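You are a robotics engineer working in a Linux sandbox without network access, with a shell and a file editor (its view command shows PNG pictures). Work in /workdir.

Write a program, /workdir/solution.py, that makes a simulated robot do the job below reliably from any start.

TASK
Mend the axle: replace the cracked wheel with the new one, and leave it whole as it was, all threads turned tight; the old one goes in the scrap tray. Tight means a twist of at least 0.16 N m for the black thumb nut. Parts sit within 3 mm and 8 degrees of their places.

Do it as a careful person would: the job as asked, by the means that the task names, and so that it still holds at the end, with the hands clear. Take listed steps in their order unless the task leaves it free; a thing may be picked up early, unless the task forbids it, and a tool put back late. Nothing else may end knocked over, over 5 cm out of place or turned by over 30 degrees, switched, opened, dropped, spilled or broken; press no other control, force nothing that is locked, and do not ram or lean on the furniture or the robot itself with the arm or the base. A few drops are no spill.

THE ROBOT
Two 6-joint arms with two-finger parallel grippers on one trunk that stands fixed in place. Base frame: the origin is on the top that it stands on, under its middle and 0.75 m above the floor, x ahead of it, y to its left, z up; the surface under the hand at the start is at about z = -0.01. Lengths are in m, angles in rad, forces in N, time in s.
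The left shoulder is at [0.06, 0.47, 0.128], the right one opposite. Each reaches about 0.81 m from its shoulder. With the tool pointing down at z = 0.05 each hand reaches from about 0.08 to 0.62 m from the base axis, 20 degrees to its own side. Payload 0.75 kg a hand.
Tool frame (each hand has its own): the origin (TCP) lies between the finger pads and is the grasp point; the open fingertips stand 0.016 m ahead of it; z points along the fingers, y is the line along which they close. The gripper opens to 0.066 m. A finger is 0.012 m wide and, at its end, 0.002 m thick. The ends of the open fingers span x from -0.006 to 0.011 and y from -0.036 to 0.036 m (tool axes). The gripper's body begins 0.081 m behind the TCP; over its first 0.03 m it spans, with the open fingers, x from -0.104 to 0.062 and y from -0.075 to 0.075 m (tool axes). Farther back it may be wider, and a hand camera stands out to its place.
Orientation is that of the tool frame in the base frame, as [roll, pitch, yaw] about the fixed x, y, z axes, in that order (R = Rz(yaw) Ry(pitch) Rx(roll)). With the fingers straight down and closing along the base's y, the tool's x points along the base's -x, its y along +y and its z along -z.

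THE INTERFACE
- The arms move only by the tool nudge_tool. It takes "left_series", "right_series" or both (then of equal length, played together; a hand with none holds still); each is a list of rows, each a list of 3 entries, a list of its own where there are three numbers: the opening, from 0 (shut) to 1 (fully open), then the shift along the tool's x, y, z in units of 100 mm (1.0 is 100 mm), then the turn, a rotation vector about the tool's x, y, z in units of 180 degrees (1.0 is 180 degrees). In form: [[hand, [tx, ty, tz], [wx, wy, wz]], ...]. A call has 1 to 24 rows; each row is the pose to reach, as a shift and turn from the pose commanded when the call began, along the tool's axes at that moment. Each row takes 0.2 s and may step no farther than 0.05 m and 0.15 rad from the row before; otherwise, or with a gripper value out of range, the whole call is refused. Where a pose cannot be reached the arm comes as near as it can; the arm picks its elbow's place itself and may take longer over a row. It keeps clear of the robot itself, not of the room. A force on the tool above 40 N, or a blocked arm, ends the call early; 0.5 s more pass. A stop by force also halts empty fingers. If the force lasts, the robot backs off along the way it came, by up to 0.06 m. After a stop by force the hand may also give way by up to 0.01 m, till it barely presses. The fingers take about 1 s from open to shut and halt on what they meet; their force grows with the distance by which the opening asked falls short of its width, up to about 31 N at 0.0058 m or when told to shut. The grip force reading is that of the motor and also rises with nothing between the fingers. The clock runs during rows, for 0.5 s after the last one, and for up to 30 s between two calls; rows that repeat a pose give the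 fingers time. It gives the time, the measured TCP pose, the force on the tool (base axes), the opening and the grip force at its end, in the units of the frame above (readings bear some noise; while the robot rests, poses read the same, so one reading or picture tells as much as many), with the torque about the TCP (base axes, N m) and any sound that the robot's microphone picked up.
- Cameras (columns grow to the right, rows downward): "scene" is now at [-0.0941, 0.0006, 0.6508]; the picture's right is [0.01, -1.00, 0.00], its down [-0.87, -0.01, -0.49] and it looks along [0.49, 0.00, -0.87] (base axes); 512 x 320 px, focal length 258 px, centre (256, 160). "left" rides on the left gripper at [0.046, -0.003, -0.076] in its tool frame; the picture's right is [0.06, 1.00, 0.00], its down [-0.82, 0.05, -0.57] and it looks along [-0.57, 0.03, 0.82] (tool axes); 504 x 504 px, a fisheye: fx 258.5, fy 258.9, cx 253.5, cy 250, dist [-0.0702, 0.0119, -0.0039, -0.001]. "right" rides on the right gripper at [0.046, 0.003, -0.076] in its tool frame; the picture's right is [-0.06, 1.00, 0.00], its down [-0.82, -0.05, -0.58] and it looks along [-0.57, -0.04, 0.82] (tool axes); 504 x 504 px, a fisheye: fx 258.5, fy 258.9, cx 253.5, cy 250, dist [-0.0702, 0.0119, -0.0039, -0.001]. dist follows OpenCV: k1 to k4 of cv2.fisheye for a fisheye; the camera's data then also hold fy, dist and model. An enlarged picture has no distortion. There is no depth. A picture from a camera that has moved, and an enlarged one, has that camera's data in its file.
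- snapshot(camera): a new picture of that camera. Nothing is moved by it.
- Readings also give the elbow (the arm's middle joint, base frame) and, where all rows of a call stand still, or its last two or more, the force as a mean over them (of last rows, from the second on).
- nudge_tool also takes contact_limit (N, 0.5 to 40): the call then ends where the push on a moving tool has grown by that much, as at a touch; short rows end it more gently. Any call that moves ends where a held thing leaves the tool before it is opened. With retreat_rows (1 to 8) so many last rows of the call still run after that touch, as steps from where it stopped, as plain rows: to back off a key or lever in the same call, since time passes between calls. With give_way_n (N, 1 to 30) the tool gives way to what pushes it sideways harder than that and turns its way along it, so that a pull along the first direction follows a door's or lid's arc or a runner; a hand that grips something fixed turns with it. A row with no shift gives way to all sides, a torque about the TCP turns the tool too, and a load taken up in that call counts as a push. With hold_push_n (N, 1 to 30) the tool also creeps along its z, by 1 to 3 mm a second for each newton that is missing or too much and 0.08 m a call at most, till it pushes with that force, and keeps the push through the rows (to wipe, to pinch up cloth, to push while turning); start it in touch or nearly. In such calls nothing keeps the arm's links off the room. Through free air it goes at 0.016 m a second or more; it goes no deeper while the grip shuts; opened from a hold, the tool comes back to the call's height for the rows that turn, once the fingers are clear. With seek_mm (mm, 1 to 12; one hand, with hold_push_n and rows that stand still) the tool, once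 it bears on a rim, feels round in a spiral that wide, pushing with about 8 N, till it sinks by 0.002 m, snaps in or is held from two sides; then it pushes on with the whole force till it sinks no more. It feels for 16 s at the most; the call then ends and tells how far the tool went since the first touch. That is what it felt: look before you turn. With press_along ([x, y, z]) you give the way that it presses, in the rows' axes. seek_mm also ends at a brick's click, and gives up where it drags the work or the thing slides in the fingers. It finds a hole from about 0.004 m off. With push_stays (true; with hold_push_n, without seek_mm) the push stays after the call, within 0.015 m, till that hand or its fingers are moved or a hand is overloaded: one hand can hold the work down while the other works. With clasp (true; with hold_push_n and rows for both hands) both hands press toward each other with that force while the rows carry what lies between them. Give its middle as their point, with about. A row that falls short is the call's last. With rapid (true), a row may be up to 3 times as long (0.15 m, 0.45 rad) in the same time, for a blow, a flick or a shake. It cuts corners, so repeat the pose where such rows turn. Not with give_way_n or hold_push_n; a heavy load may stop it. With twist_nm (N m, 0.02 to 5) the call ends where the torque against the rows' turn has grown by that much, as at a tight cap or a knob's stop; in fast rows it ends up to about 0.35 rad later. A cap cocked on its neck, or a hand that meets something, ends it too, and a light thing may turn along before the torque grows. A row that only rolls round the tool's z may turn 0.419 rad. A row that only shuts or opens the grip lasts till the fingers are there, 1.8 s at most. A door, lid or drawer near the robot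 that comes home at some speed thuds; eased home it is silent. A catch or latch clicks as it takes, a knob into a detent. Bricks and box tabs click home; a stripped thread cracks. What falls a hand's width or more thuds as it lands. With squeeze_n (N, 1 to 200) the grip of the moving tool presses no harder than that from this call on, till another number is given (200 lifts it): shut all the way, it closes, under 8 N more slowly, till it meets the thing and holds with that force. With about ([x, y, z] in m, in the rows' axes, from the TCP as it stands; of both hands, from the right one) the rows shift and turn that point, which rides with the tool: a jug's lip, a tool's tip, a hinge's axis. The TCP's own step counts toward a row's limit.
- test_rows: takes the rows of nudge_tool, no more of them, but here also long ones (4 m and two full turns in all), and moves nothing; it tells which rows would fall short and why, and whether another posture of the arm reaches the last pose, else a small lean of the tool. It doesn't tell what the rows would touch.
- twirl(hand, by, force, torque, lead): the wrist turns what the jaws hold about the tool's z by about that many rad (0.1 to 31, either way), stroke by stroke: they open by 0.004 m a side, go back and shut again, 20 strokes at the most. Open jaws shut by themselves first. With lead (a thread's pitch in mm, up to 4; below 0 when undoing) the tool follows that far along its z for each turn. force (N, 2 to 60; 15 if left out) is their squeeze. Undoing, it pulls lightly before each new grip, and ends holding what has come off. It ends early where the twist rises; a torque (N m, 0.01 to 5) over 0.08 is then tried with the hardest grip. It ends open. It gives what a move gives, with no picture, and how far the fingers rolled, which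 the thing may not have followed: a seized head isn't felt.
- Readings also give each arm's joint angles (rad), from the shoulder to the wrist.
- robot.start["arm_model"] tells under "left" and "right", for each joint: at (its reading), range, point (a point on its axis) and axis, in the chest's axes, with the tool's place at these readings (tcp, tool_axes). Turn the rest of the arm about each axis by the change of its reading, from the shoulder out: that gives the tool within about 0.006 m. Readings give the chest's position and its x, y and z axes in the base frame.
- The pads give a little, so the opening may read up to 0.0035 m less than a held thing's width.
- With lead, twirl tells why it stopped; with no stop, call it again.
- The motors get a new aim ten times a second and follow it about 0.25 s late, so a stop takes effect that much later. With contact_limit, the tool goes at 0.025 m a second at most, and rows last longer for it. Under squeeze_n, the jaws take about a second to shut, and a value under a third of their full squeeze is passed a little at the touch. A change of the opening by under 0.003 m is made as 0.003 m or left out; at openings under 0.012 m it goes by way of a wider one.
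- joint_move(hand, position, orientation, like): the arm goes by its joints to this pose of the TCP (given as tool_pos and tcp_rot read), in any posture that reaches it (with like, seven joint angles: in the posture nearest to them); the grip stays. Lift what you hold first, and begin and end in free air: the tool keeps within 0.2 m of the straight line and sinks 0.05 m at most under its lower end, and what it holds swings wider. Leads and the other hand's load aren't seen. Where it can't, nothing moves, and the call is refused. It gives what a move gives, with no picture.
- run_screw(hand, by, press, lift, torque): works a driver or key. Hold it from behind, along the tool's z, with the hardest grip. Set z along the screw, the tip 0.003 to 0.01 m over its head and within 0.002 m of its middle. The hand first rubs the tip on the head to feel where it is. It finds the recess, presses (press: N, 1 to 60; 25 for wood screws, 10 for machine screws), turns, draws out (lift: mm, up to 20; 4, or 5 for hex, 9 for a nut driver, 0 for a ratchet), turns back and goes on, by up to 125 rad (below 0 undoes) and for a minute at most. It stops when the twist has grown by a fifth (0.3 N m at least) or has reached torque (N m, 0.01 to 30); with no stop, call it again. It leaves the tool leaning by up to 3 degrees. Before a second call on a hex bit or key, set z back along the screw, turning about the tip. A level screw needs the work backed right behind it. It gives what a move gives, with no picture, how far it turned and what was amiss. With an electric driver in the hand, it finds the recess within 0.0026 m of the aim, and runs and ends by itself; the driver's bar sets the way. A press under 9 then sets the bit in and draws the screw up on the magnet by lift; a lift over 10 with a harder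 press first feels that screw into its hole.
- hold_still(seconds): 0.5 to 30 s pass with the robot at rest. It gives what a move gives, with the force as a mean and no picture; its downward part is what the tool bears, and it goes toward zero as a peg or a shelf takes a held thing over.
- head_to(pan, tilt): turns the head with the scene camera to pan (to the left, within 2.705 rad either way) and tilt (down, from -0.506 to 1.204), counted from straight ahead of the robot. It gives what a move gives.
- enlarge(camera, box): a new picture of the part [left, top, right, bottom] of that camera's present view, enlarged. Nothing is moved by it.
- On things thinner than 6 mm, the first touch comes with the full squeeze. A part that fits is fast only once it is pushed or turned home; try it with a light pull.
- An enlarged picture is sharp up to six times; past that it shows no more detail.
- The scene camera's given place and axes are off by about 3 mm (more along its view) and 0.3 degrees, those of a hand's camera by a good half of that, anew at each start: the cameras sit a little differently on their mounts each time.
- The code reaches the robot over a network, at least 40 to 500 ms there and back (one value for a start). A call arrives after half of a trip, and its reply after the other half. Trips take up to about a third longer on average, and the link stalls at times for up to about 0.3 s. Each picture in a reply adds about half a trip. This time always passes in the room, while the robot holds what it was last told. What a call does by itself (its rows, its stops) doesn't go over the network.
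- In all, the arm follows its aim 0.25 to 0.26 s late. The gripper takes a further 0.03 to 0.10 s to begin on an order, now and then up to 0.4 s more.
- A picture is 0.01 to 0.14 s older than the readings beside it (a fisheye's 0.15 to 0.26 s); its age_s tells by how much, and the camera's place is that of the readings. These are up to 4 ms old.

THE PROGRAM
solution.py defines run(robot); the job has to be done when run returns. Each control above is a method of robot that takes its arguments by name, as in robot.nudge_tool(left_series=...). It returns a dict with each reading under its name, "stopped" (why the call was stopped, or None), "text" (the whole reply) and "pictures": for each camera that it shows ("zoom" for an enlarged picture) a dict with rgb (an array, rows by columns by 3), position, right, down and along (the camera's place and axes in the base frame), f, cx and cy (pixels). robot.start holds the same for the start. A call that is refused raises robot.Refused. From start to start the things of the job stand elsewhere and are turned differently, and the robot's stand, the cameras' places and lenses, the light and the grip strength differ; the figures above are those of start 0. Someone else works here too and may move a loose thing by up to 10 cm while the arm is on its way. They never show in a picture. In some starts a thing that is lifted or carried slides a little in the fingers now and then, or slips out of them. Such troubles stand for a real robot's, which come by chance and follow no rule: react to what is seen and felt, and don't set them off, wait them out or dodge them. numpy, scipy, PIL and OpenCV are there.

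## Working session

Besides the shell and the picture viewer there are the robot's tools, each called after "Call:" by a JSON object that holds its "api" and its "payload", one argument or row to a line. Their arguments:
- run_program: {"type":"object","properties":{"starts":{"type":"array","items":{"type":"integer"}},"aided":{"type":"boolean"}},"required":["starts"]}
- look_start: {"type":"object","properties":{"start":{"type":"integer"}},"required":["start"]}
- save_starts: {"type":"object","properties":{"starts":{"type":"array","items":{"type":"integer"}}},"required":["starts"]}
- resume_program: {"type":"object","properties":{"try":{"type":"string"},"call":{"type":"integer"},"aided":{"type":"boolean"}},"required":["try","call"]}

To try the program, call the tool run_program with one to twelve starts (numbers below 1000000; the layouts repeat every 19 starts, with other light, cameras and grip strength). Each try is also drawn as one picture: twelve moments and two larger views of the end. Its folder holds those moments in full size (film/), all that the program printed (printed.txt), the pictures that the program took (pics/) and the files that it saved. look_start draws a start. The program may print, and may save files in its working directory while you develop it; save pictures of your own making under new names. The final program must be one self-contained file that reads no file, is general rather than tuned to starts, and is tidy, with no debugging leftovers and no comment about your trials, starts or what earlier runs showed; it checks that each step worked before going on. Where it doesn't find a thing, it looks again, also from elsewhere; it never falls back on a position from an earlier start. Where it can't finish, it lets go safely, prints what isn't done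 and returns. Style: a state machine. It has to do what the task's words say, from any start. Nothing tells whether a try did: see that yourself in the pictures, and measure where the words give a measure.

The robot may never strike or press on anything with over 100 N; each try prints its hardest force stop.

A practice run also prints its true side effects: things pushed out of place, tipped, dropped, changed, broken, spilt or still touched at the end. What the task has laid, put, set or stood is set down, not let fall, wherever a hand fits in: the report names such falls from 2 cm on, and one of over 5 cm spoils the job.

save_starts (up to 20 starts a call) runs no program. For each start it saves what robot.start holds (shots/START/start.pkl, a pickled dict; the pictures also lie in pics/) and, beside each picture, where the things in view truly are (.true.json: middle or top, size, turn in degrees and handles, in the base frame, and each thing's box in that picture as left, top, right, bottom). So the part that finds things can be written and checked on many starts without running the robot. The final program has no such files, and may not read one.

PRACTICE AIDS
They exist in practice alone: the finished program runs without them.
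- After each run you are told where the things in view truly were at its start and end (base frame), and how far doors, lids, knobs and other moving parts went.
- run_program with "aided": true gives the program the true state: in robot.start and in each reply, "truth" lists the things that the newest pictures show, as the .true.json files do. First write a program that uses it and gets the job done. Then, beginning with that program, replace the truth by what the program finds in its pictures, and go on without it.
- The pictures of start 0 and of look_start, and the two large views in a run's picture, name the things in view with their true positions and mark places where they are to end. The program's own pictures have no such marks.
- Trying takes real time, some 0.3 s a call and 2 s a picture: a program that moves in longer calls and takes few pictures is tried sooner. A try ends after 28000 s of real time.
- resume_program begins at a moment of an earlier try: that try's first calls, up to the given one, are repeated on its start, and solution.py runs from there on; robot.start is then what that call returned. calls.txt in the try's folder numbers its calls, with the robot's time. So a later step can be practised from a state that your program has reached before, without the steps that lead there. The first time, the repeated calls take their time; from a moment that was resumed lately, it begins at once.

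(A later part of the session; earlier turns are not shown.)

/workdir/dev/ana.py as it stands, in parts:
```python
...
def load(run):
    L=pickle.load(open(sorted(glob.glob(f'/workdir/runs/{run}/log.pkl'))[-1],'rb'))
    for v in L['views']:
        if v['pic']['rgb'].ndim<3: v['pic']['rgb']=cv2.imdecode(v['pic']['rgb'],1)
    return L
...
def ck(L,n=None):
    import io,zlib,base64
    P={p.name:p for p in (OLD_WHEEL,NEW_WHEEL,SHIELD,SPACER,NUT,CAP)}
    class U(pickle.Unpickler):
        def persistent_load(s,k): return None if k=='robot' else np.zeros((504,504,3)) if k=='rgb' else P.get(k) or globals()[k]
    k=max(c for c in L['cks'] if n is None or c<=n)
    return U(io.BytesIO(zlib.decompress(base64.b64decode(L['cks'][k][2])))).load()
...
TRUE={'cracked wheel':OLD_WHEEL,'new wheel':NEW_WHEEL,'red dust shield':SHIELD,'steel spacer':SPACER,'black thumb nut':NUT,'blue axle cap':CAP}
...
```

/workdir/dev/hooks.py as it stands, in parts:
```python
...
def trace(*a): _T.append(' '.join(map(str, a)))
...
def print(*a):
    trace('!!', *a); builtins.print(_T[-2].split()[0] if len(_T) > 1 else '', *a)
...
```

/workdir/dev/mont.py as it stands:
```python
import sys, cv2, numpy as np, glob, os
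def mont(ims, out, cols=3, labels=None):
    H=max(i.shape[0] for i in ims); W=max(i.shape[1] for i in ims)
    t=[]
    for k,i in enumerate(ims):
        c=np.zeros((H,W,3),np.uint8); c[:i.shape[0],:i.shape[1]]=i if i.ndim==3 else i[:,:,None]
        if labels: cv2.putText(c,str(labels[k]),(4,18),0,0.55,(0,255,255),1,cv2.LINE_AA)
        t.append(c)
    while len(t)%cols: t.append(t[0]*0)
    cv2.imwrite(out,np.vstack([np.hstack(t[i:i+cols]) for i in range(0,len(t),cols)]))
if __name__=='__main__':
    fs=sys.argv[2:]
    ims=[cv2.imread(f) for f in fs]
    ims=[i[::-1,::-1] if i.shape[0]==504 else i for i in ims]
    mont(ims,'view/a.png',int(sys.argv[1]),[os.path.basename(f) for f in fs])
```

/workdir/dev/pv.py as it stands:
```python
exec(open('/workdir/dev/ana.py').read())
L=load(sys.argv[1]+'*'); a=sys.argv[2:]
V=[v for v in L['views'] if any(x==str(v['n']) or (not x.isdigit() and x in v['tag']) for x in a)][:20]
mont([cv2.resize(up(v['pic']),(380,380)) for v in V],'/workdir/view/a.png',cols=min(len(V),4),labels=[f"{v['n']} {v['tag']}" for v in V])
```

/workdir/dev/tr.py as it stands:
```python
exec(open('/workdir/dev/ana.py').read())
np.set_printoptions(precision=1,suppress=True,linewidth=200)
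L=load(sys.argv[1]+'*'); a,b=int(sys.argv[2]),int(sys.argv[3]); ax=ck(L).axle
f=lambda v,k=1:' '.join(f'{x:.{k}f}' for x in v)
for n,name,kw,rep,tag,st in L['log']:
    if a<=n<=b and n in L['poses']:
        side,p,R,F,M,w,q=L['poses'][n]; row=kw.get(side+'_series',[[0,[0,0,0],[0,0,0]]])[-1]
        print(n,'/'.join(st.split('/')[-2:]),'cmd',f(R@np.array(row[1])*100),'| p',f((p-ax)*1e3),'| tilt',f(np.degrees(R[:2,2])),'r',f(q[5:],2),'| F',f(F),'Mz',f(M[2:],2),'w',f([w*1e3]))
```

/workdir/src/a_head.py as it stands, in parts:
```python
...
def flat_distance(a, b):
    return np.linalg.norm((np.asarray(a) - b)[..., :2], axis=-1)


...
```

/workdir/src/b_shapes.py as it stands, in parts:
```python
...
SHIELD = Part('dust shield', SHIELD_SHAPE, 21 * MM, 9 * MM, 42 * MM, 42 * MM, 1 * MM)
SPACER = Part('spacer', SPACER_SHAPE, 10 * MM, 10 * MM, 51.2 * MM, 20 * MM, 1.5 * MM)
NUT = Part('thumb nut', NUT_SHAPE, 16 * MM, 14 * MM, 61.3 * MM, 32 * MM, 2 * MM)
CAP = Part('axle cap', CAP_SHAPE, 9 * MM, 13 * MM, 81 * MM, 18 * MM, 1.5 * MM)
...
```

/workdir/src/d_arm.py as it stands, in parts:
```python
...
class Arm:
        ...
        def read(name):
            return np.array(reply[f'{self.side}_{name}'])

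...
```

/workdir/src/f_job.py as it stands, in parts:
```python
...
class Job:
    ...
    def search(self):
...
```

Call:
{"api": "run_program", "payload": {
  "starts": [101,102,103,104,105,106,107,108,109,110,111,112],
  "aided": true
}}

```text
start 101: the program ran to its end; ended at 825 s after 525 calls; force stops 0; side effects: none; picture: runs/032_start101/film.png
truly, at the start (base frame, m): new wheel middle [0.184, 0.157, 0.014], turned -142.0 degrees; red dust shield middle [0.186, -0.074, 0.099], turned -90.0 degrees; black thumb nut middle [0.186, -0.074, 0.121], turned -90.0 degrees; blue axle cap middle [0.186, -0.074, 0.141], turned -90.0 degrees; cracked wheel middle [0.186, -0.074, 0.074], turned -90.0 degrees; scrap tray top [0.293, -0.307, -0.003], turned -100.0 degrees; scrap tray middle [0.293, -0.307, 0.009], turned -100.0 degrees; wheel leaflet middle [0.548, -0.089, 0.125], turned -89.0 degrees; succulent middle [0.575, 0.723, 0.045], turned -70.0 degrees
truly, at the end (base frame, m): new wheel middle [0.186, -0.074, 0.074], turned -151.0 degrees; red dust shield middle [0.187, -0.074, 0.099], turned -92.0 degrees; steel spacer middle [0.539, -0.457, -0.002], turned -155.0 degrees; black thumb nut middle [0.05, -0.153, 0.0], turned -159.0 degrees; blue axle cap middle [0.448, -0.458, 0.0], turned -157.0 degrees; cracked wheel middle [0.288, -0.308, 0.018], turned -129.0 degrees; scrap tray top [0.293, -0.307, -0.003], turned -100.0 degrees; scrap tray middle [0.293, -0.307, 0.009], turned -100.0 degrees; wheel leaflet middle [0.548, -0.089, 0.125], turned -89.0 degrees
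[445] PICK_UP: the fingers met something before they were round the spacer
[471] PICK_UP: the fingers met something before they were round the spacer
[499] PICK_UP: the fingers met something before they were round the spacer
[522] PICK_UP: the fingers met something before they were round the spacer
[522] END 525 825.0 steps left 3

start 102: the program ran to its end; ended at 1220 s after 706 calls; force stops 0; side effects: none; picture: runs/032_start102/film.png
truly, at the start (base frame, m): new wheel middle [0.273, 0.278, 0.013], turned -121.0 degrees; red dust shield middle [0.218, -0.013, 0.098], turned -94.0 degrees; black thumb nut middle [0.218, -0.013, 0.12], turned -94.0 degrees; blue axle cap middle [0.218, -0.013, 0.14], turned -94.0 degrees; cracked wheel middle [0.218, -0.013, 0.073], turned -94.0 degrees; scrap tray top [0.249, -0.298, -0.004], turned -84.0 degrees; scrap tray middle [0.249, -0.298, 0.008], turned -84.0 degrees; wheel leaflet middle [0.562, 0.06, 0.124], turned -85.0 degrees
truly, at the end (base frame, m): new wheel middle [0.218, -0.013, 0.073], turned -150.0 degrees; red dust shield middle [0.218, -0.013, 0.098], turned -94.0 degrees; steel spacer middle [0.218, -0.013, 0.108], turned -93.0 degrees; black thumb nut middle [0.218, -0.013, 0.12], turned 51.0 degrees; blue axle cap middle [0.218, -0.013, 0.14], turned -92.0 degrees; cracked wheel middle [0.25, -0.299, 0.017], turned -122.0 degrees; scrap tray top [0.249, -0.298, -0.004], turned -84.0 degrees; scrap tray middle [0.249, -0.298, 0.008], turned -84.0 degrees; wheel leaflet middle [0.562, 0.06, 0.124], turned -85.0 degrees
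[703] END 706 1220.0 steps left 0

start 103: the program ran to its end; ended at 1236 s after 678 calls; force stops 0; side effects: none; picture: runs/032_start103/film.png
truly, at the start (base frame, m): new wheel middle [0.262, 0.169, 0.018], turned 1.0 degrees; red dust shield middle [0.295, 0.038, 0.104], turned -83.0 degrees; black thumb nut middle [0.295, 0.038, 0.126], turned -83.0 degrees; blue axle cap middle [0.295, 0.038, 0.146], turned -83.0 degrees; cracked wheel middle [0.295, 0.038, 0.078], turned -83.0 degrees; scrap tray top [0.277, -0.23, 0.001], turned -76.0 degrees; scrap tray middle [0.277, -0.23, 0.013], turned -76.0 degrees; wheel leaflet middle [0.643, 0.1, 0.13], turned -75.0 degrees
truly, at the end (base frame, m): new wheel middle [0.295, 0.039, 0.078], turned -66.0 degrees; red dust shield middle [0.295, 0.038, 0.104], turned -81.0 degrees; steel spacer middle [0.295, 0.038, 0.113], turned -84.0 degrees; black thumb nut middle [0.295, 0.038, 0.126], turned 75.0 degrees; blue axle cap middle [0.295, 0.038, 0.146], turned -85.0 degrees; cracked wheel middle [0.276, -0.229, 0.022], turned -87.0 degrees; scrap tray top [0.277, -0.23, 0.001], turned -76.0 degrees; scrap tray middle [0.277, -0.23, 0.013], turned -76.0 degrees
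[675] END 678 1235.4 steps left 0

start 104: the program ran to its end; ended at 1072 s after 708 calls; force stops 0; side effects: none; picture: runs/032_start104/film.png
truly, at the start (base frame, m): new wheel middle [0.284, 0.242, 0.016], turned 138.0 degrees; red dust shield middle [0.251, -0.027, 0.101], turned -103.0 degrees; black thumb nut middle [0.251, -0.027, 0.123], turned -103.0 degrees; blue axle cap middle [0.251, -0.027, 0.143], turned -103.0 degrees; cracked wheel middle [0.251, -0.027, 0.076], turned -103.0 degrees; scrap tray top [0.185, -0.242, -0.001], turned -95.0 degrees; scrap tray middle [0.185, -0.242, 0.011], turned -95.0 degrees; wheel leaflet middle [0.592, -0.101, 0.127], turned -104.0 degrees
truly, at the end (base frame, m): new wheel middle [0.251, -0.027, 0.076], turned 113.0 degrees; red dust shield middle [0.251, -0.027, 0.101], turned -72.0 degrees; steel spacer middle [0.251, -0.027, 0.111], turned -93.0 degrees; black thumb nut middle [0.251, -0.027, 0.123], turned 50.0 degrees; blue axle cap middle [0.251, -0.027, 0.143], turned -103.0 degrees; cracked wheel middle [0.186, -0.246, 0.02], turned -109.0 degrees; scrap tray top [0.185, -0.242, -0.001], turned -95.0 degrees; scrap tray middle [0.185, -0.242, 0.011], turned -95.0 degrees; wheel leaflet middle [0.592, -0.101, 0.127], turned -104.0 degrees
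<200 SET_ASIDE: the right hand has lost its hold
[705] END 708 1072.1 steps left 0

start 105: the program ran to its end; ended at 1064 s after 692 calls; force stops 0; side effects: none; picture: runs/032_start105/film.png
truly, at the start (base frame, m): new wheel middle [0.21, 0.181, 0.017], turned -47.0 degrees; red dust shield middle [0.242, 0.011, 0.102], turned -95.0 degrees; black thumb nut middle [0.242, 0.011, 0.124], turned -95.0 degrees; blue axle cap middle [0.242, 0.011, 0.145], turned -95.0 degrees; cracked wheel middle [0.242, 0.011, 0.077], turned -95.0 degrees; scrap tray top [0.182, -0.256, 0.0], turned -98.0 degrees; scrap tray middle [0.182, -0.256, 0.012], turned -98.0 degrees; wheel leaflet middle [0.552, -0.098, 0.129], turned -111.0 degrees
truly, at the end (base frame, m): new wheel middle [0.243, 0.011, 0.077], turned -55.0 degrees; red dust shield middle [0.243, 0.011, 0.102], turned -83.0 degrees; steel spacer middle [0.243, 0.011, 0.112], turned -91.0 degrees; black thumb nut middle [0.242, 0.011, 0.124], turned 52.0 degrees; blue axle cap middle [0.242, 0.011, 0.145], turned -92.0 degrees; cracked wheel middle [0.184, -0.255, 0.021], turned 133.0 degrees; scrap tray top [0.182, -0.256, 0.0], turned -98.0 degrees; scrap tray middle [0.182, -0.256, 0.012], turned -98.0 degrees; wheel leaflet middle [0.552, -0.098, 0.129], turned -111.0 degrees
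[689] END 692 1063.5 steps left 0

start 106: the program ran to its end; ended at 1205 s after 720 calls; force stops 0; side effects: none; picture: runs/032_start106/film.png
truly, at the start (base frame, m): new wheel middle [0.277, 0.224, 0.018], turned 41.0 degrees; red dust shield middle [0.275, -0.011, 0.103], turned -98.0 degrees; steel spacer middle [0.275, -0.011, 0.113], turned -98.0 degrees; black thumb nut middle [0.275, -0.011, 0.125], turned -98.0 degrees; blue axle cap middle [0.275, -0.011, 0.146], turned -98.0 degrees; cracked wheel middle [0.275, -0.011, 0.078], turned -98.0 degrees; scrap tray top [0.198, -0.279, 0.001], turned -58.0 degrees; scrap tray middle [0.198, -0.279, 0.013], turned -58.0 degrees; wheel leaflet middle [0.623, -0.071, 0.13], turned -93.0 degrees
truly, at the end (base frame, m): new wheel middle [0.276, -0.011, 0.078], turned 23.0 degrees; red dust shield middle [0.275, -0.01, 0.103], turned -100.0 degrees; steel spacer middle [0.275, -0.01, 0.113], turned -92.0 degrees; black thumb nut middle [0.275, -0.011, 0.125], turned 50.0 degrees; blue axle cap middle [0.275, -0.011, 0.146], turned -91.0 degrees; cracked wheel middle [0.199, -0.28, 0.022], turned -109.0 degrees; scrap tray top [0.198, -0.279, 0.001], turned -58.0 degrees; scrap tray middle [0.198, -0.279, 0.013], turned -58.0 degrees; wheel leaflet middle [0.623, -0.071, 0.13], turned -93.0 degrees
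[717] END 720 1204.5 steps left 0

start 107: the program ran to its end; ended at 1010 s after 681 calls; force stops 0; side effects: none; picture: runs/032_start107/film.png
truly, at the start (base frame, m): new wheel middle [0.239, 0.171, 0.012], turned 85.0 degrees; red dust shield middle [0.199, -0.007, 0.097], turned -82.0 degrees; black thumb nut middle [0.199, -0.007, 0.119], turned -82.0 degrees; blue axle cap middle [0.199, -0.007, 0.139], turned -82.0 degrees; cracked wheel middle [0.199, -0.007, 0.072], turned -82.0 degrees; scrap tray top [0.242, -0.203, -0.005], turned -97.0 degrees; scrap tray middle [0.242, -0.203, 0.007], turned -97.0 degrees; wheel leaflet middle [0.541, 0.102, 0.123], turned -87.0 degrees
truly, at the end (base frame, m): new wheel middle [0.199, -0.007, 0.072], turned 71.0 degrees; red dust shield middle [0.199, -0.008, 0.097], turned -83.0 degrees; steel spacer middle [0.199, -0.007, 0.107], turned -85.0 degrees; black thumb nut middle [0.199, -0.007, 0.119], turned 64.0 degrees; blue axle cap middle [0.199, -0.007, 0.139], turned -84.0 degrees; cracked wheel middle [0.243, -0.204, 0.016], turned -100.0 degrees; scrap tray top [0.242, -0.203, -0.005], turned -97.0 degrees; scrap tray middle [0.242, -0.203, 0.007], turned -97.0 degrees; wheel leaflet middle [0.541, 0.102, 0.123], turned -87.0 degrees
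[678] END 681 1010.1 steps left 0

start 108: the program ran to its end; ended at 1062 s after 708 calls; force stops 0; side effects: none; picture: runs/032_start108/film.png
truly, at the start (base frame, m): new wheel middle [0.255, 0.277, 0.012], turned -38.0 degrees; red dust shield middle [0.28, -0.003, 0.098], turned -92.0 degrees; black thumb nut middle [0.28, -0.003, 0.12], turned -92.0 degrees; blue axle cap middle [0.28, -0.003, 0.14], turned -92.0 degrees; cracked wheel middle [0.28, -0.003, 0.072], turned -92.0 degrees; scrap tray top [0.297, -0.301, -0.005], turned -70.0 degrees; scrap tray middle [0.297, -0.301, 0.007], turned -70.0 degrees; wheel leaflet middle [0.618, 0.074, 0.124], turned -78.0 degrees
truly, at the end (base frame, m): new wheel middle [0.281, -0.003, 0.072], turned -58.0 degrees; red dust shield middle [0.28, -0.003, 0.098], turned -91.0 degrees; steel spacer middle [0.281, -0.003, 0.107], turned -92.0 degrees; black thumb nut middle [0.28, -0.003, 0.12], turned 64.0 degrees; blue axle cap middle [0.28, -0.003, 0.14], turned -87.0 degrees; cracked wheel middle [0.297, -0.298, 0.016], turned -122.0 degrees; scrap tray top [0.297, -0.301, -0.005], turned -70.0 degrees; scrap tray middle [0.297, -0.301, 0.007], turned -70.0 degrees; wheel leaflet middle [0.618, 0.074, 0.124], turned -78.0 degrees
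[705] END 708 1061.9 steps left 0

start 109: the program ran to its end; ended at 1075 s after 700 calls; force stops 0; side effects: none; picture: runs/032_start109/film.png
truly, at the start (base frame, m): new wheel middle [0.291, 0.218, 0.016], turned 79.0 degrees; red dust shield middle [0.213, 0.035, 0.102], turned -90.0 degrees; black thumb nut middle [0.213, 0.035, 0.124], turned -90.0 degrees; blue axle cap middle [0.213, 0.035, 0.144], turned -90.0 degrees; cracked wheel middle [0.213, 0.035, 0.076], turned -90.0 degrees; scrap tray top [0.285, -0.142, -0.001], turned -75.0 degrees; scrap tray middle [0.285, -0.142, 0.011], turned -75.0 degrees; wheel leaflet middle [0.592, 0.119, 0.128], turned -90.0 degrees
truly, at the end (base frame, m): new wheel middle [0.213, 0.035, 0.076], turned 96.0 degrees; red dust shield middle [0.212, 0.034, 0.102], turned 98.0 degrees; steel spacer middle [0.213, 0.034, 0.111], turned -93.0 degrees; black thumb nut middle [0.213, 0.035, 0.124], turned 52.0 degrees; blue axle cap middle [0.213, 0.035, 0.144], turned -92.0 degrees; cracked wheel middle [0.284, -0.147, 0.02], turned -110.0 degrees; scrap tray top [0.285, -0.142, -0.001], turned -75.0 degrees; scrap tray middle [0.285, -0.142, 0.011], turned -75.0 degrees; wheel leaflet middle [0.592, 0.119, 0.128], turned -90.0 degrees
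<320 PICK_UP: the left hand has lost its hold
[697] END 700 1075.4 steps left 0

start 110: the program ran to its end; ended at 1045 s after 712 calls; force stops 0; side effects: none; picture: runs/032_start110/film.png
truly, at the start (base frame, m): new wheel middle [0.173, 0.299, 0.016], turned 111.0 degrees; red dust shield middle [0.243, 0.002, 0.101], turned -90.0 degrees; black thumb nut middle [0.243, 0.002, 0.123], turned -90.0 degrees; blue axle cap middle [0.243, 0.002, 0.143], turned -90.0 degrees; cracked wheel middle [0.243, 0.002, 0.076], turned -90.0 degrees; scrap tray top [0.167, -0.232, -0.001], turned -75.0 degrees; scrap tray middle [0.167, -0.232, 0.011], turned -75.0 degrees; wheel leaflet middle [0.606, 0.039, 0.127], turned -91.0 degrees
truly, at the end (base frame, m): new wheel middle [0.244, 0.002, 0.076], turned -49.0 degrees; red dust shield middle [0.243, 0.002, 0.101], turned -92.0 degrees; steel spacer middle [0.243, 0.003, 0.111], turned -88.0 degrees; black thumb nut middle [0.243, 0.002, 0.123], turned 64.0 degrees; blue axle cap middle [0.243, 0.002, 0.143], turned -89.0 degrees; cracked wheel middle [0.166, -0.235, 0.02], turned -98.0 degrees; scrap tray top [0.167, -0.232, -0.001], turned -75.0 degrees; scrap tray middle [0.167, -0.232, 0.011], turned -75.0 degrees
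[709] END 712 1044.7 steps left 0

start 111: the program ran to its end; ended at 1041 s after 700 calls; force stops 0; side effects: none; picture: runs/032_start111/film.png
truly, at the start (base frame, m): new wheel middle [0.304, 0.234, 0.019], turned -6.0 degrees; red dust shield middle [0.297, -0.033, 0.105], turned -87.0 degrees; black thumb nut middle [0.297, -0.033, 0.127], turned -87.0 degrees; blue axle cap middle [0.297, -0.033, 0.147], turned -87.0 degrees; cracked wheel middle [0.297, -0.033, 0.079], turned -87.0 degrees; scrap tray top [0.315, -0.326, 0.002], turned -116.0 degrees; scrap tray middle [0.315, -0.326, 0.014], turned -116.0 degrees; wheel leaflet middle [0.633, -0.13, 0.131], turned -95.0 degrees
truly, at the end (base frame, m): new wheel middle [0.298, -0.033, 0.079], turned -27.0 degrees; red dust shield middle [0.298, -0.034, 0.105], turned -82.0 degrees; steel spacer middle [0.297, -0.033, 0.114], turned -95.0 degrees; black thumb nut middle [0.297, -0.033, 0.127], turned 66.0 degrees; blue axle cap middle [0.297, -0.033, 0.147], turned -93.0 degrees; cracked wheel middle [0.313, -0.33, 0.023], turned -121.0 degrees; scrap tray top [0.315, -0.326, 0.002], turned -116.0 degrees; scrap tray middle [0.315, -0.326, 0.014], turned -116.0 degrees; wheel leaflet middle [0.633, -0.13, 0.131], turned -95.0 degrees
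[697] END 700 1040.8 steps left 0

start 112: the program ran to its end; ended at 1127 s after 720 calls; force stops 0; side effects: none; picture: runs/032_start112/film.png
truly, at the start (base frame, m): new wheel middle [0.143, 0.235, 0.017], turned -79.0 degrees; red dust shield middle [0.286, -0.01, 0.102], turned -90.0 degrees; black thumb nut middle [0.286, -0.01, 0.124], turned -90.0 degrees; blue axle cap middle [0.286, -0.01, 0.144], turned -90.0 degrees; cracked wheel middle [0.286, -0.01, 0.077], turned -90.0 degrees; scrap tray top [0.396, -0.284, 0.0], turned -84.0 degrees; scrap tray middle [0.396, -0.284, 0.012], turned -84.0 degrees; wheel leaflet middle [0.666, 0.023, 0.128], turned -89.0 degrees
truly, at the end (base frame, m): new wheel middle [0.286, -0.01, 0.077], turned 47.0 degrees; red dust shield middle [0.286, -0.01, 0.102], turned -90.0 degrees; steel spacer middle [0.286, -0.01, 0.112], turned -88.0 degrees; black thumb nut middle [0.286, -0.01, 0.124], turned 59.0 degrees; blue axle cap middle [0.286, -0.01, 0.144], turned -97.0 degrees; cracked wheel middle [0.392, -0.286, 0.021], turned -125.0 degrees; scrap tray top [0.396, -0.284, 0.0], turned -84.0 degrees; scrap tray middle [0.396, -0.284, 0.012], turned -84.0 degrees
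<318 PICK_UP: the left hand has lost its hold
[717] END 720 1126.5 steps left 0
```

```bash
cd /workdir && sed -n '/SET_ASIDE spacer/,/INSPECT dust/p;/t=.*SEARCH spacer/,/RECOVER/p' runs/032_start101/trace.txt | grep -i -A3 "spacer" | cut -c1-160 | head -40; python dev/tr.py 032_start101 428 446 | cut -c1-150; grep -h " tighten " runs/032*/trace.txt | grep -v '<' | cut -c1-170; python dev/pv.py 032_start101 "SEARCH spacer"
```

```text
[193] t=353 SET_ASIDE spacer
    [197] held [ 7.4  0.2 14.7] [-0.1  0. ] 0.78 w 17.5
    [200] lower left 13.7 [ 0.8 -0.1 10.7]
[203] t=371 SEARCH spacer
[203] t=371 SEARCH spacer
    [203] plan right lean 0.0 at [ 540.2 -460.    -3.9] yaw 0.0
    [203] plan right lean 0.0 at [ 540.2 -460.    -3.9] yaw 0.0
[205] t=374 INSPECT dust shield
--
[436] t=668 SEARCH spacer
    [436] plan right lean 0.0 at [ 541.  -459.8   -3.8] yaw 0.0
[441] t=679 PICK_UP spacer
    [445] lower left 4.1 [ 1.5  1.  10.7]
!! PICK_UP: the fingers met something before they were round the spacer
[445] t=686 RECOVER spacer
[459] t=711 SEARCH spacer
    [459] plan right lean 0.0 at [ 541.2 -459.9   -3.7] yaw 0.0
[464] t=722 PICK_UP spacer
    [471] lower left 4.1 [ 1.9 -1.8  8.8]
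!! PICK_UP: the fingers met something before they were round the spacer
[471] t=731 RECOVER spacer
[485] t=756 SEARCH spacer
    [485] plan right lean 0.0 at [ 541.3 -459.6   -3.6] yaw 0.0
[490] t=768 PICK_UP spacer
    [499] lower left 4.0 [-4.7 -1.7  9.6]
!! PICK_UP: the fingers met something before they were round the spacer
[499] t=778 RECOVER spacer
[513] t=803 SEARCH spacer
    [513] plan right lean 0.0 at [ 541.2 -459.8   -3.6] yaw 0.0
[518] t=814 PICK_UP spacer
    [522] lower left 4.0 [0.2 0.  6.3]
!! PICK_UP: the fingers met something before they were round the spacer
[522] t=821 RECOVER spacer
428 lower/press cmd -0.2 0.7 -2.5 | p -0.1 -0.2 62.2 | tilt 2.6 -9.3 r -0.01 | F 1.1 -9.5 6.3 Mz -0.04 w 39.8
429 let_go/relax cmd 2.2 -2.7 3.9 | p 0.1 -0.2 62.3 | tilt 2.6 -9.3 r -0.01 | F 0.7 -1.0 0.6 Mz 0.03 w 39.8
430 let_go/set_opening cmd 0.0 0.0 0.0 | p -0.1 -0.4 62.4 | tilt 2.5 -9.4 r -0.01 | F -1.1 2.4 0.3 Mz -0.01 w 57.8
431 put_on/move cmd 0.4 -0.7 28.7 | p -0.3 -0.8 86.1 | tilt 2.6 -9.3 r -0.01 | F -1.0 6.0 -2.4 Mz -0.04 w 57.8
432 travel/move cmd 0.4 -0.1 32.3 | p 0.1 -0.6 124.9 | tilt 2.7 -9.2 r -0.01 | F -2.2 12.0 -3.8 Mz 0.00 w 57.8
433 travel/move cmd -38.9 257.5 206.2 | p 36.0 282.6 283.2 | tilt -0.0 -0.0 r -0.01 | F 0.0 -2.0 -1.4 Mz 0.03 w 57.8
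434 inspect/set_opening cmd 0.0 0.0 0.0 | p 160.6 -280.1 283.8 | tilt -0.2 -0.1 r -0.02 | F -4.4 -2.0 -5.0 Mz -0.06 w 65.5
435 travel/move cmd -290.9 7.7 -162.8 | p -19.0 -57.3 125.3 | tilt -0.0 0.0 r -0.02 | F -1.9 -5.3 -1.4 Mz -0.04 w 65.5
437 travel/move cmd -190.7 -464.7 12.5 | p 351.6 -380.8 122.9 | tilt -0.1 -0.1 r -0.03 | F -7.9 0.2 -2.7 Mz 0.05 w 65.5
438 travel/move cmd 6.2 -5.8 -0.2 | p 358.2 -385.7 122.7 | tilt -0.4 0.0 r -0.02 | F -8.8 -1.0 -2.6 Mz 0.07 w 65.5
439 travel/move cmd -4.5 -3.2 -122.5 | p 359.7 -386.2 5.5 | tilt -0.0 -0.1 r -0.01 | F 0.1 0.4 2.1 Mz 0.03 w 65.5
440 search/set_opening cmd 0.0 0.0 0.0 | p 359.7 -385.8 5.5 | tilt -0.0 -0.0 r -0.01 | F -0.1 0.3 1.4 Mz 0.06 w 65.5
442 grip_part/set_opening cmd 0.0 0.0 0.0 | p 359.2 -386.0 5.2 | tilt -0.2 -0.2 r -0.01 | F -0.3 0.1 1.5 Mz 0.06 w 35.5
443 settle/move cmd -0.6 -0.7 -27.6 | p 360.1 -385.6 -22.3 | tilt -0.2 -0.1 r -0.01 | F 0.6 0.4 1.6 Mz 0.00 w 35.5
444 settle/move cmd -0.7 -0.7 -17.6 | p 358.2 -386.2 -38.5 | tilt -0.2 -0.1 r -0.01 | F -2.1 0.5 5.2 Mz 0.05 w 35.7
445 lower/correct cmd 0.3 -0.3 -2.0 | p 358.2 -386.3 -38.7 | tilt -0.1 0.1 r -0.02 | F 1.5 1.0 10.7 Mz 0.02 w 35.7
446 let_go/relax cmd 2.3 2.6 8.6 | p 358.2 -386.3 -38.5 | tilt -0.1 0.1 r -0.02 | F -1.5 -0.4 2.5 Mz -0.04 w 35.7
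    [634] tighten True friction 0.05 [0.32, 0.32, 0.37, 0.36, 0.38]
    [610] tighten True friction 0.05 [0.31, 0.41, 0.38, 0.37, 0.38]
    [648] tighten True friction 0.07 [0.37, 0.36, 0.41, 0.36, 0.37]
    [636] tighten True friction 0.09 [0.32, 0.32, 0.28, 0.21, 0.32, 0.33, 0.37, 0.38, 0.39, 0.38, 0.42]
    [636] tighten True friction 0.06 [0.38, 0.34, 0.36, 0.38, 0.36]
    [609] tighten True friction 0.06 [0.42, 0.36, 0.36, 0.48, 0.55]
    [634] tighten True friction 0.06 [0.3, 0.28, 0.2, 0.33, 0.36, 0.39, 0.36, 0.34]
    [638] tighten True friction 0.1 [0.28, 0.23, 0.29, 0.36, 0.32, 0.36, 0.36, 0.38, 0.5]
    [643] tighten True friction 0.07 [0.3, 0.33, 0.42, 0.37, 0.44, 0.55]
    [638] tighten True friction 0.06 [0.31, 0.23, 0.32, 0.3, 0.34, 0.36, 0.35]
    [656] tighten True friction 0.08 [0.37, 0.37, 0.38, 0.35, 0.38]
```

View /workdir/runs/032_start101/film.png

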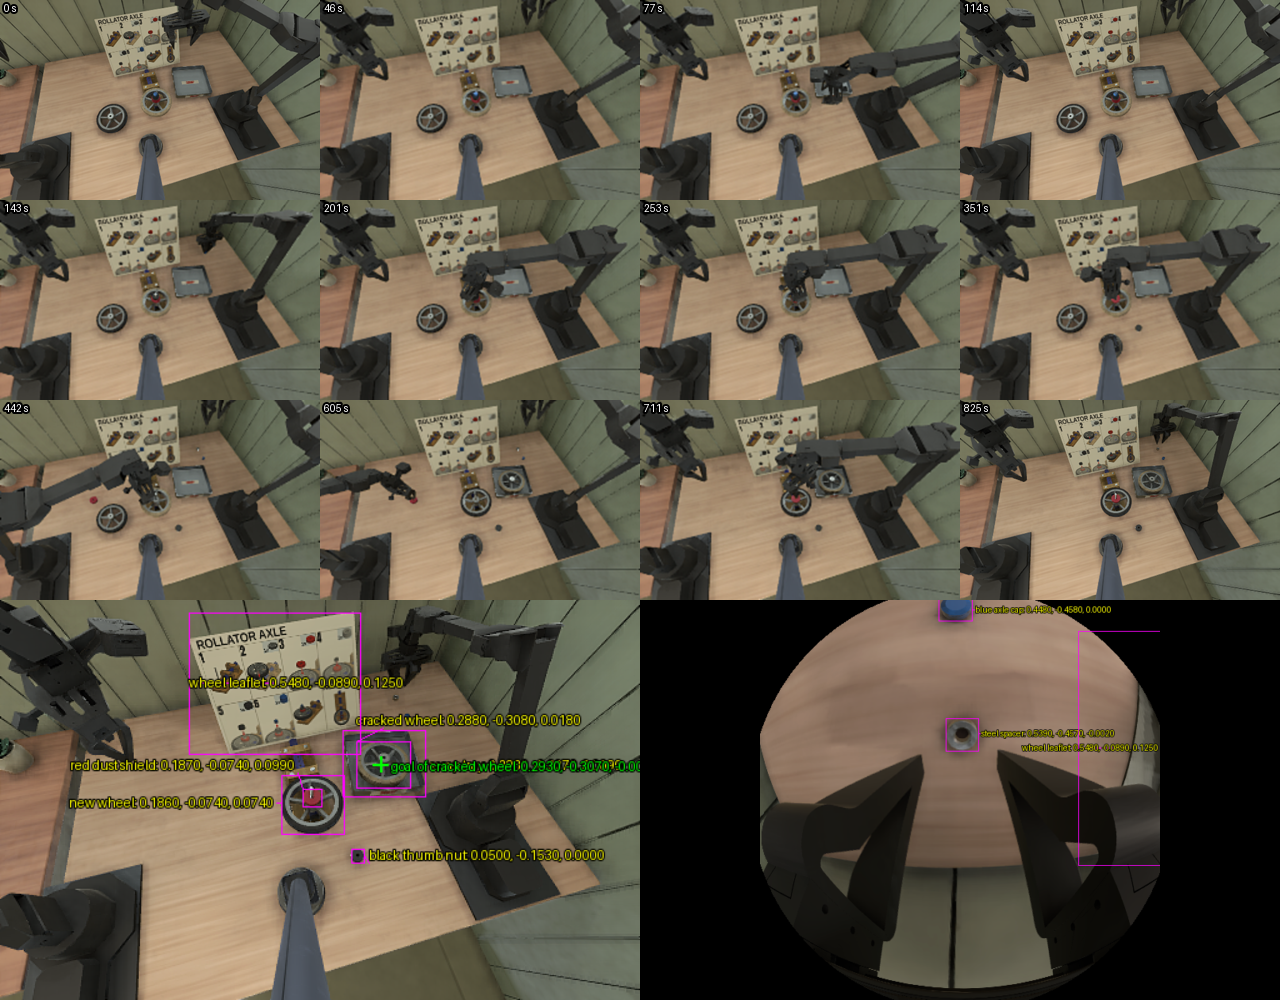

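```bash
cd /workdir && cat > /tmp/b.py <<'E'
exec(open('dev/ana.py').read())
import re
for f in sorted(glob.glob('runs/032*/trace.txt')):
    T=open(f).read(); L=pickle.load(open(f[:-9]+'log.pkl','rb')); lev=ck(L).table.level*1e3; out=[]
    for part in (CAP,NUT,SPACER,SHIELD):
        m=re.search(rf'SET_ASIDE {part.name}\n.*held \[(.*?)\].*\n.*lower left (\S+)',T)
        n=[k for k,c in L['cks'].items() if c[1]=='PICK_UP' and ck(L,k).part is part]
        p=re.search(rf'PICK_UP {part.name}\n.*lower left (\S+).*\n(.*held \[(.*?)\])?',T)
        if m and n:
            pl=ck(L,n[0]).table.places[part]*1e3
            out.append(f'{part.name[-3:]} ({pl[0]:.0f},{pl[1]:.0f}) t{float(m[2])-8:.1f} v{pl[2]-lev:.1f} l{p[1]} h{p[3] and p[3].split()[-1]}')
    print(f[9:-10],' | '.join(out))
E
python /tmp/b.py
```

```text
start101 cer (541,-460) t5.7 v0.1 l4.1 hNone | eld (319,250) t1.5 v-0.3 l0.5 h17.5
start102 cap (440,-330) t4.3 v1.0 l1.7 h17.5 | nut (60,-149) t1.0 v-0.6 l0.9 h17.5 | cer (-4,113) t0.8 v0.5 l0.9 h18.4 | eld (429,-419) t3.8 v2.6 l0.2 h16.5
start103 cap (340,311) t1.8 v-0.1 l0.2 h16.3 | nut (99,150) t0.4 v-0.6 l0.8 h17.7 | cer (370,400) t1.7 v1.7 l0.8 h17.8 | eld (440,459) t3.5 v2.1 l0.4 h16.9
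start104 cap (381,-440) t-0.4 v-0.9 l0.8 h17.3 | nut (470,-471) t0.6 v-0.6 l-0.3 h16.4 | eld (47,135) t1.7 v0.2 l0.1 h17.3
start105 cap (380,231) t1.8 v0.5 l0.8 h16.8 | nut (340,309) t0.4 v-0.9 l-0.4 h16.1 | cer (451,290) t2.3 v2.2 l0.2 h16.5 | eld (408,381) t1.2 v-0.1 l0.3 h16.4
start106 cap (360,-210) t2.8 v1.0 l0.1 h16.3 | nut (370,-390) t0.6 v-1.2 l0.8 h17.9 | cer (89,-131) t1.5 v1.1 l-0.9 h15.4 | eld (449,-451) t2.3 v0.6 l0.7 h16.9
start107 cap (419,-287) t4.1 v0.6 l2.1 h17. | nut (379,-369) t2.8 v1.1 l0.4 h16.3 | cer (49,-150) t1.0 v1.1 l0.8 h16.6 | eld (61,150) t-0.1 v-1.2 l-0.0 h16.2
start108 cap (100,150) t1.9 v0.2 l0.2 h16.3 | nut (99,-150) t-0.4 v-1.1 l0.2 h16.2 | cer (479,-290) t3.2 v0.4 l1.5 h15. | eld (486,-379) t3.2 v2.0 l0.1 h16.4
start109 cap (50,151) t0.1 v-1.1 l0.2 h16.5 | nut (382,460) t2.9 v1.2 l0.0 h16.8 | cer (349,359) t2.6 v0.6 l0.5 h15.4 | eld (138,182) t1.1 v-0.6 l0.1 h17.
start110 cap (319,248) t0.6 v-0.9 l0.1 h15.9 | nut (349,329) t-0.2 v-1.4 l0.5 h17.7 | cer (358,-281) t1.2 v1.2 l-0.1 h16.4 | eld (351,-189) t1.8 v0.6 l0.7 h17.4
start111 cap (100,-152) t0.0 v-1.2 l-0.6 h15.8 | nut (179,-180) t0.1 v-1.2 l0.9 h18. | cer (408,-181) t3.7 v0.3 l1.9 h15.1 | eld (131,162) t0.8 v-1.7 l0.4 h17.9
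start112 cap (110,-151) t0.2 v-1.1 l0.9 h17.4 | nut (198,-183) t0.6 v-1.2 l0.1 h16.4 | cer (350,240) t0.7 v0.8 l0.2 h15.6 | eld (378,-459) t2.2 v0.9 l0.4 h16.5
```

```bash
cd /workdir && cat > dev/events.py <<'E'
exec(open('/workdir/dev/ana.py').read())
for f in sorted(sum([glob.glob(f'/workdir/runs/{a}*/log.pkl') for a in sys.argv[1:]],[])):
    L=pickle.load(open(f,'rb')); last={}; out=[]; lev=ck(L).table.level
    for n,name,kw,rep,tag,st in L['log']:
        if rep['stopped'] and 'left the tool' in rep['stopped']:
            out.append(f"slip {tag} {st} z {(L['poses'][max(k for k in L['poses'] if k<n)][1][2]-lev)*1e3-15:.0f}->{(L['poses'][n][1][2]-lev)*1e3-15:.0f}")
        for t in rep.get('truth') or []:
            if 'centre' not in t: continue
            c=np.array(t['centre']); k=t['name']
            if k in last and abs(c[2]-last[k][0][2])<0.003 and c[2]<0.04 and flat_distance(c,last[k][0])>0.008: out.append(f'moved {k} {flat_distance(c,last[k][0])*1e3:.0f} [{last[k][1]}]..[{n} {tag}]')
            if t.get('tilt',0)>12 and k in TRUE: out.append(f'tilt {k} {t["tilt"]} {n}')
            last[k]=c,f'{n} {tag}'
    if out: print(f.split('/')[-2],' | '.join(out[:8]))
E
python dev/events.py 026 027 028 032
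```

```text
026_start4 moved steel spacer 58 [444 SEARCH spacer]..[445 SEARCH spacer]
026_start6 moved red dust shield 22 [434 SEARCH dust shield]..[435 SEARCH dust shield] | moved red dust shield 56 [435 SEARCH dust shield]..[436 SEARCH dust shield]
027_start8 slip PICK_UP new wheel pick_up/move z 26->75 | moved new wheel 51 [322 SEARCH new wheel]..[323 SEARCH new wheel]
028_start12 moved new wheel 57 [298 SEARCH new wheel]..[299 SEARCH new wheel] | moved new wheel 32 [299 SEARCH new wheel]..[300 SEARCH new wheel]
028_start15 slip SET_ASIDE thumb nut set_aside/set_down/settle/move z 52->15 | slip LIFT_OFF spacer lift_off/correct z 129->129
028_start16 moved red dust shield 71 [378 SEARCH dust shield]..[379 SEARCH dust shield]
032_start102 moved steel spacer 79 [436 SEARCH spacer]..[437 SEARCH spacer] | moved steel spacer 13 [437 SEARCH spacer]..[438 SEARCH spacer] | tilt steel spacer 14 489 | tilt steel spacer 14 490 | tilt steel spacer 14 491 | tilt steel spacer 14 492 | tilt steel spacer 13 493 | tilt steel spacer 13 494
032_start103 tilt cracked wheel 13 266 | tilt cracked wheel 13 267
032_start104 slip SET_ASIDE spacer set_aside/set_down/settle/move z 53->11 | moved red dust shield 65 [401 SEARCH dust shield]..[402 SEARCH dust shield]
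032_start109 moved new wheel 58 [291 SEARCH new wheel]..[292 SEARCH new wheel] | moved new wheel 30 [292 SEARCH new wheel]..[293 SEARCH new wheel] | slip PICK_UP new wheel pick_up/move z 29->77
032_start112 slip PICK_UP new wheel pick_up/move z 25->76 | moved new wheel 9 [317 PICK_UP new wheel]..[318 PICK_UP new wheel]
```

```bash
cd /workdir && sed -n '/PICK_UP spacer/,/SEARCH thumb/p' runs/032_start102/trace.txt | cut -c1-130; python dev/tr.py 032_start102 470 500 | cut -c1-140;  sed -n '/GRIP_ON_AXLE cracked/,/SEARCH new/p' runs/032_start103/trace.txt | cut -c1-130
```

```text
[459] t=765 PICK_UP spacer
    [467] lower left 0.9 [-0.5 -0.2  1.5]
    [471] held [ 5.8 -0.  18.4] [-0.   0.9] 0.92 w 18.6
[471] t=781 PUT_ON spacer
    [475] held [ 5.8  0.  18.4] [ 0.3 -0.6] 0.97 w 18.6
    [480] axle [0.1 0.5 0.8]
    [492] lower left -0.4 [-0.5  1.6  2.3]
    [494] lower left 33.4 [-2.4  7.7 11. ]
[501] t=826 INSPECT spacer
    [505] axle [0.4 0.3 0.7]
    [505] on axle (array([ 0.4,  0.3, 51.5]), -0.5)
[505] t=836 SEARCH thumb nut
470 pick_up/move cmd -2.5 -3.1 55.8 | p -211.7 128.4 12.0 | tilt -4.4 -27.4 r -0.01 | F 0.8 0.4 -5.0 Mz 0.02 w 18.6
472 travel/move cmd -5.9 43.1 119.7 | p -213.4 171.9 130.0 | tilt -4.7 -27.5 r 0.03 | F 1.7 -0.6 -4.2 Mz -0.05 w 18.6
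473 travel/move cmd 108.0 18.4 -6.0 | p -115.1 139.9 125.9 | tilt 8.2 -25.4 r 0.33 | F -0.4 3.7 -1.3 Mz -0.04 w 18.6
474 travel/move cmd 117.6 -135.1 -3.2 | p -0.4 3.2 125.5 | tilt 8.0 -25.1 r -0.03 | F -3.0 5.4 -2.6 Mz 0.05 w 18.6
476 settle/move cmd -4.1 2.3 -9.5 | p 0.0 3.8 115.8 | tilt 8.2 -25.5 r -0.02 | F 3.1 -3.7 1.1 Mz -0.03 w 18.6
477 settle/correct cmd -1.0 -0.5 2.6 | p -0.5 4.3 115.5 | tilt 8.3 -25.4 r -0.01 | F 0.1 2.1 -1.5 Mz -0.05 w 18.6
478 settle/correct cmd -0.6 -0.9 3.1 | p -2.0 5.2 115.1 | tilt 7.8 -25.1 r -0.01 | F 0.2 1.5 -2.0 Mz -0.05 w 18.6
479 settle/correct cmd 0.6 -1.5 4.0 | p -1.5 3.8 118.3 | tilt 7.9 -25.4 r -0.01 | F 0.2 1.2 -2.2 Mz 0.07 w 18.6
481 lower/correct cmd 0.4 0.1 -2.5 | p -1.3 2.9 118.8 | tilt 8.0 -25.6 r -0.01 | F 0.1 -1.3 0.3 Mz 0.01 w 18.6
482 lower/press cmd -0.3 1.2 -2.8 | p -1.0 2.7 118.9 | tilt 8.0 -25.6 r -0.01 | F 0.8 -1.4 -0.9 Mz -0.05 w 18.6
483 lower/correct cmd 0.0 0.8 -2.9 | p -1.2 3.0 117.2 | tilt 8.1 -25.6 r -0.01 | F 1.3 -4.2 1.0 Mz -0.05 w 18.6
484 lower/correct cmd 0.2 0.6 -2.8 | p -1.4 3.6 115.0 | tilt 8.1 -25.6 r -0.01 | F 1.5 -4.0 1.5 Mz -0.02 w 18.6
485 lower/correct cmd 0.3 0.2 -2.5 | p -0.8 3.8 114.4 | tilt 8.3 -25.5 r -0.01 | F 0.9 -2.1 0.9 Mz -0.01 w 18.6
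486 lower/correct cmd -0.1 0.1 -2.5 | p -0.7 3.8 114.0 | tilt 8.3 -25.5 r -0.01 | F 1.7 -1.2 1.1 Mz -0.03 w 18.6
487 lower/press cmd -0.3 1.2 -2.8 | p -0.9 4.8 111.2 | tilt 8.3 -25.5 r -0.01 | F 2.3 -1.9 5.0 Mz -0.05 w 18.6
488 lower/correct cmd 0.0 -0.6 -2.2 | p -0.7 4.3 110.6 | tilt 8.3 -25.7 r -0.01 | F 0.3 -1.2 4.2 Mz -0.06 w 18.5
489 lower/correct cmd -0.1 -0.3 -2.3 | p -1.0 3.8 109.4 | tilt 8.3 -26.0 r -0.01 | F 1.2 -0.8 5.2 Mz -0.04 w 18.4
490 lower/correct cmd 0.1 0.1 -2.5 | p -1.6 4.6 105.9 | tilt 8.4 -25.8 r -0.01 | F 1.1 -0.4 1.4 Mz -0.10 w 18.4
491 lower/correct cmd 0.5 -0.5 -1.9 | p -1.5 4.6 105.0 | tilt 8.2 -25.7 r -0.01 | F -0.2 1.1 3.9 Mz -0.02 w 18.2
492 lower/correct cmd 0.4 -0.5 -1.0 | p -1.6 4.3 103.3 | tilt 8.2 -25.7 r -0.01 | F -0.5 1.6 2.3 Mz 0.02 w 17.9
493 lower/correct cmd 0.5 -0.2 -2.3 | p -1.4 3.9 102.5 | tilt 8.4 -26.0 r -0.01 | F -1.6 6.0 10.6 Mz -0.04 w 17.8
494 lower/correct cmd 0.3 -0.0 -2.4 | p -1.3 3.9 102.3 | tilt 8.4 -26.2 r -0.01 | F -2.4 7.7 11.0 Mz -0.06 w 17.8
495 wiggle/relax cmd -0.5 5.7 -1.3 | p -1.3 4.0 102.1 | tilt 8.5 -26.3 r -0.01 | F 0.5 -3.2 3.0 Mz 0.03 w 17.8
496 work_down/wiggle cmd 0.0 0.0 0.0 | p -1.4 4.0 102.0 | tilt 8.5 -26.2 r -0.02 | F 1.1 -4.3 2.1 Mz -0.05 w 17.8
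497 wiggle/relax cmd -0.1 0.1 -0.3 | p -1.4 4.0 102.0 | tilt 8.5 -26.2 r -0.02 | F 2.2 -5.7 2.9 Mz 0.00 w 17.8
498 work_down/wiggle cmd 0.0 0.0 0.0 | p -1.6 4.1 101.8 | tilt 8.7 -26.1 r -0.02 | F 1.0 -3.7 1.6 Mz -0.10 w 17.6
499 let_go/relax cmd 1.1 -4.6 10.9 | p -1.6 4.1 101.8 | tilt 8.7 -26.1 r -0.02 | F 0.0 0.1 2.1 Mz 0.04 w 17.6
500 let_go/set_opening cmd 0.0 0.0 0.0 | p -1.6 3.9 101.8 | tilt 8.6 -26.2 r -0.02 | F -0.1 -2.3 0.5 Mz 0.04 w 35.6
[244] t=494 GRIP_ON_AXLE cracked wheel
    [245] plan right lean 0.3 at [293.3  37.7  63.1] yaw 0.0
    [253] lower left -1.4 [1.4 1.2 2.1]
[259] t=524 LIFT_OFF cracked wheel
    [267] held [13.1 -0.  43.8] [-2.7 -7.8] 0.52 w 30.7
[267] t=532 SCRAP cracked wheel
    [270] held [10.5 -0.  42.6] [-3.8 -3.9] 0.83 w 30.7
    [281] lower left -0.5 [-0.1  0.9  0.3]
    [291] lower left 5.5 [-1.8 -0.9 10. ]
[294] t=570 SEARCH cracked wheel
    [294] plan right lean 0.0 at [ 274.6 -230.1    7.1] yaw 0.0
[296] t=574 SEARCH new wheel
```

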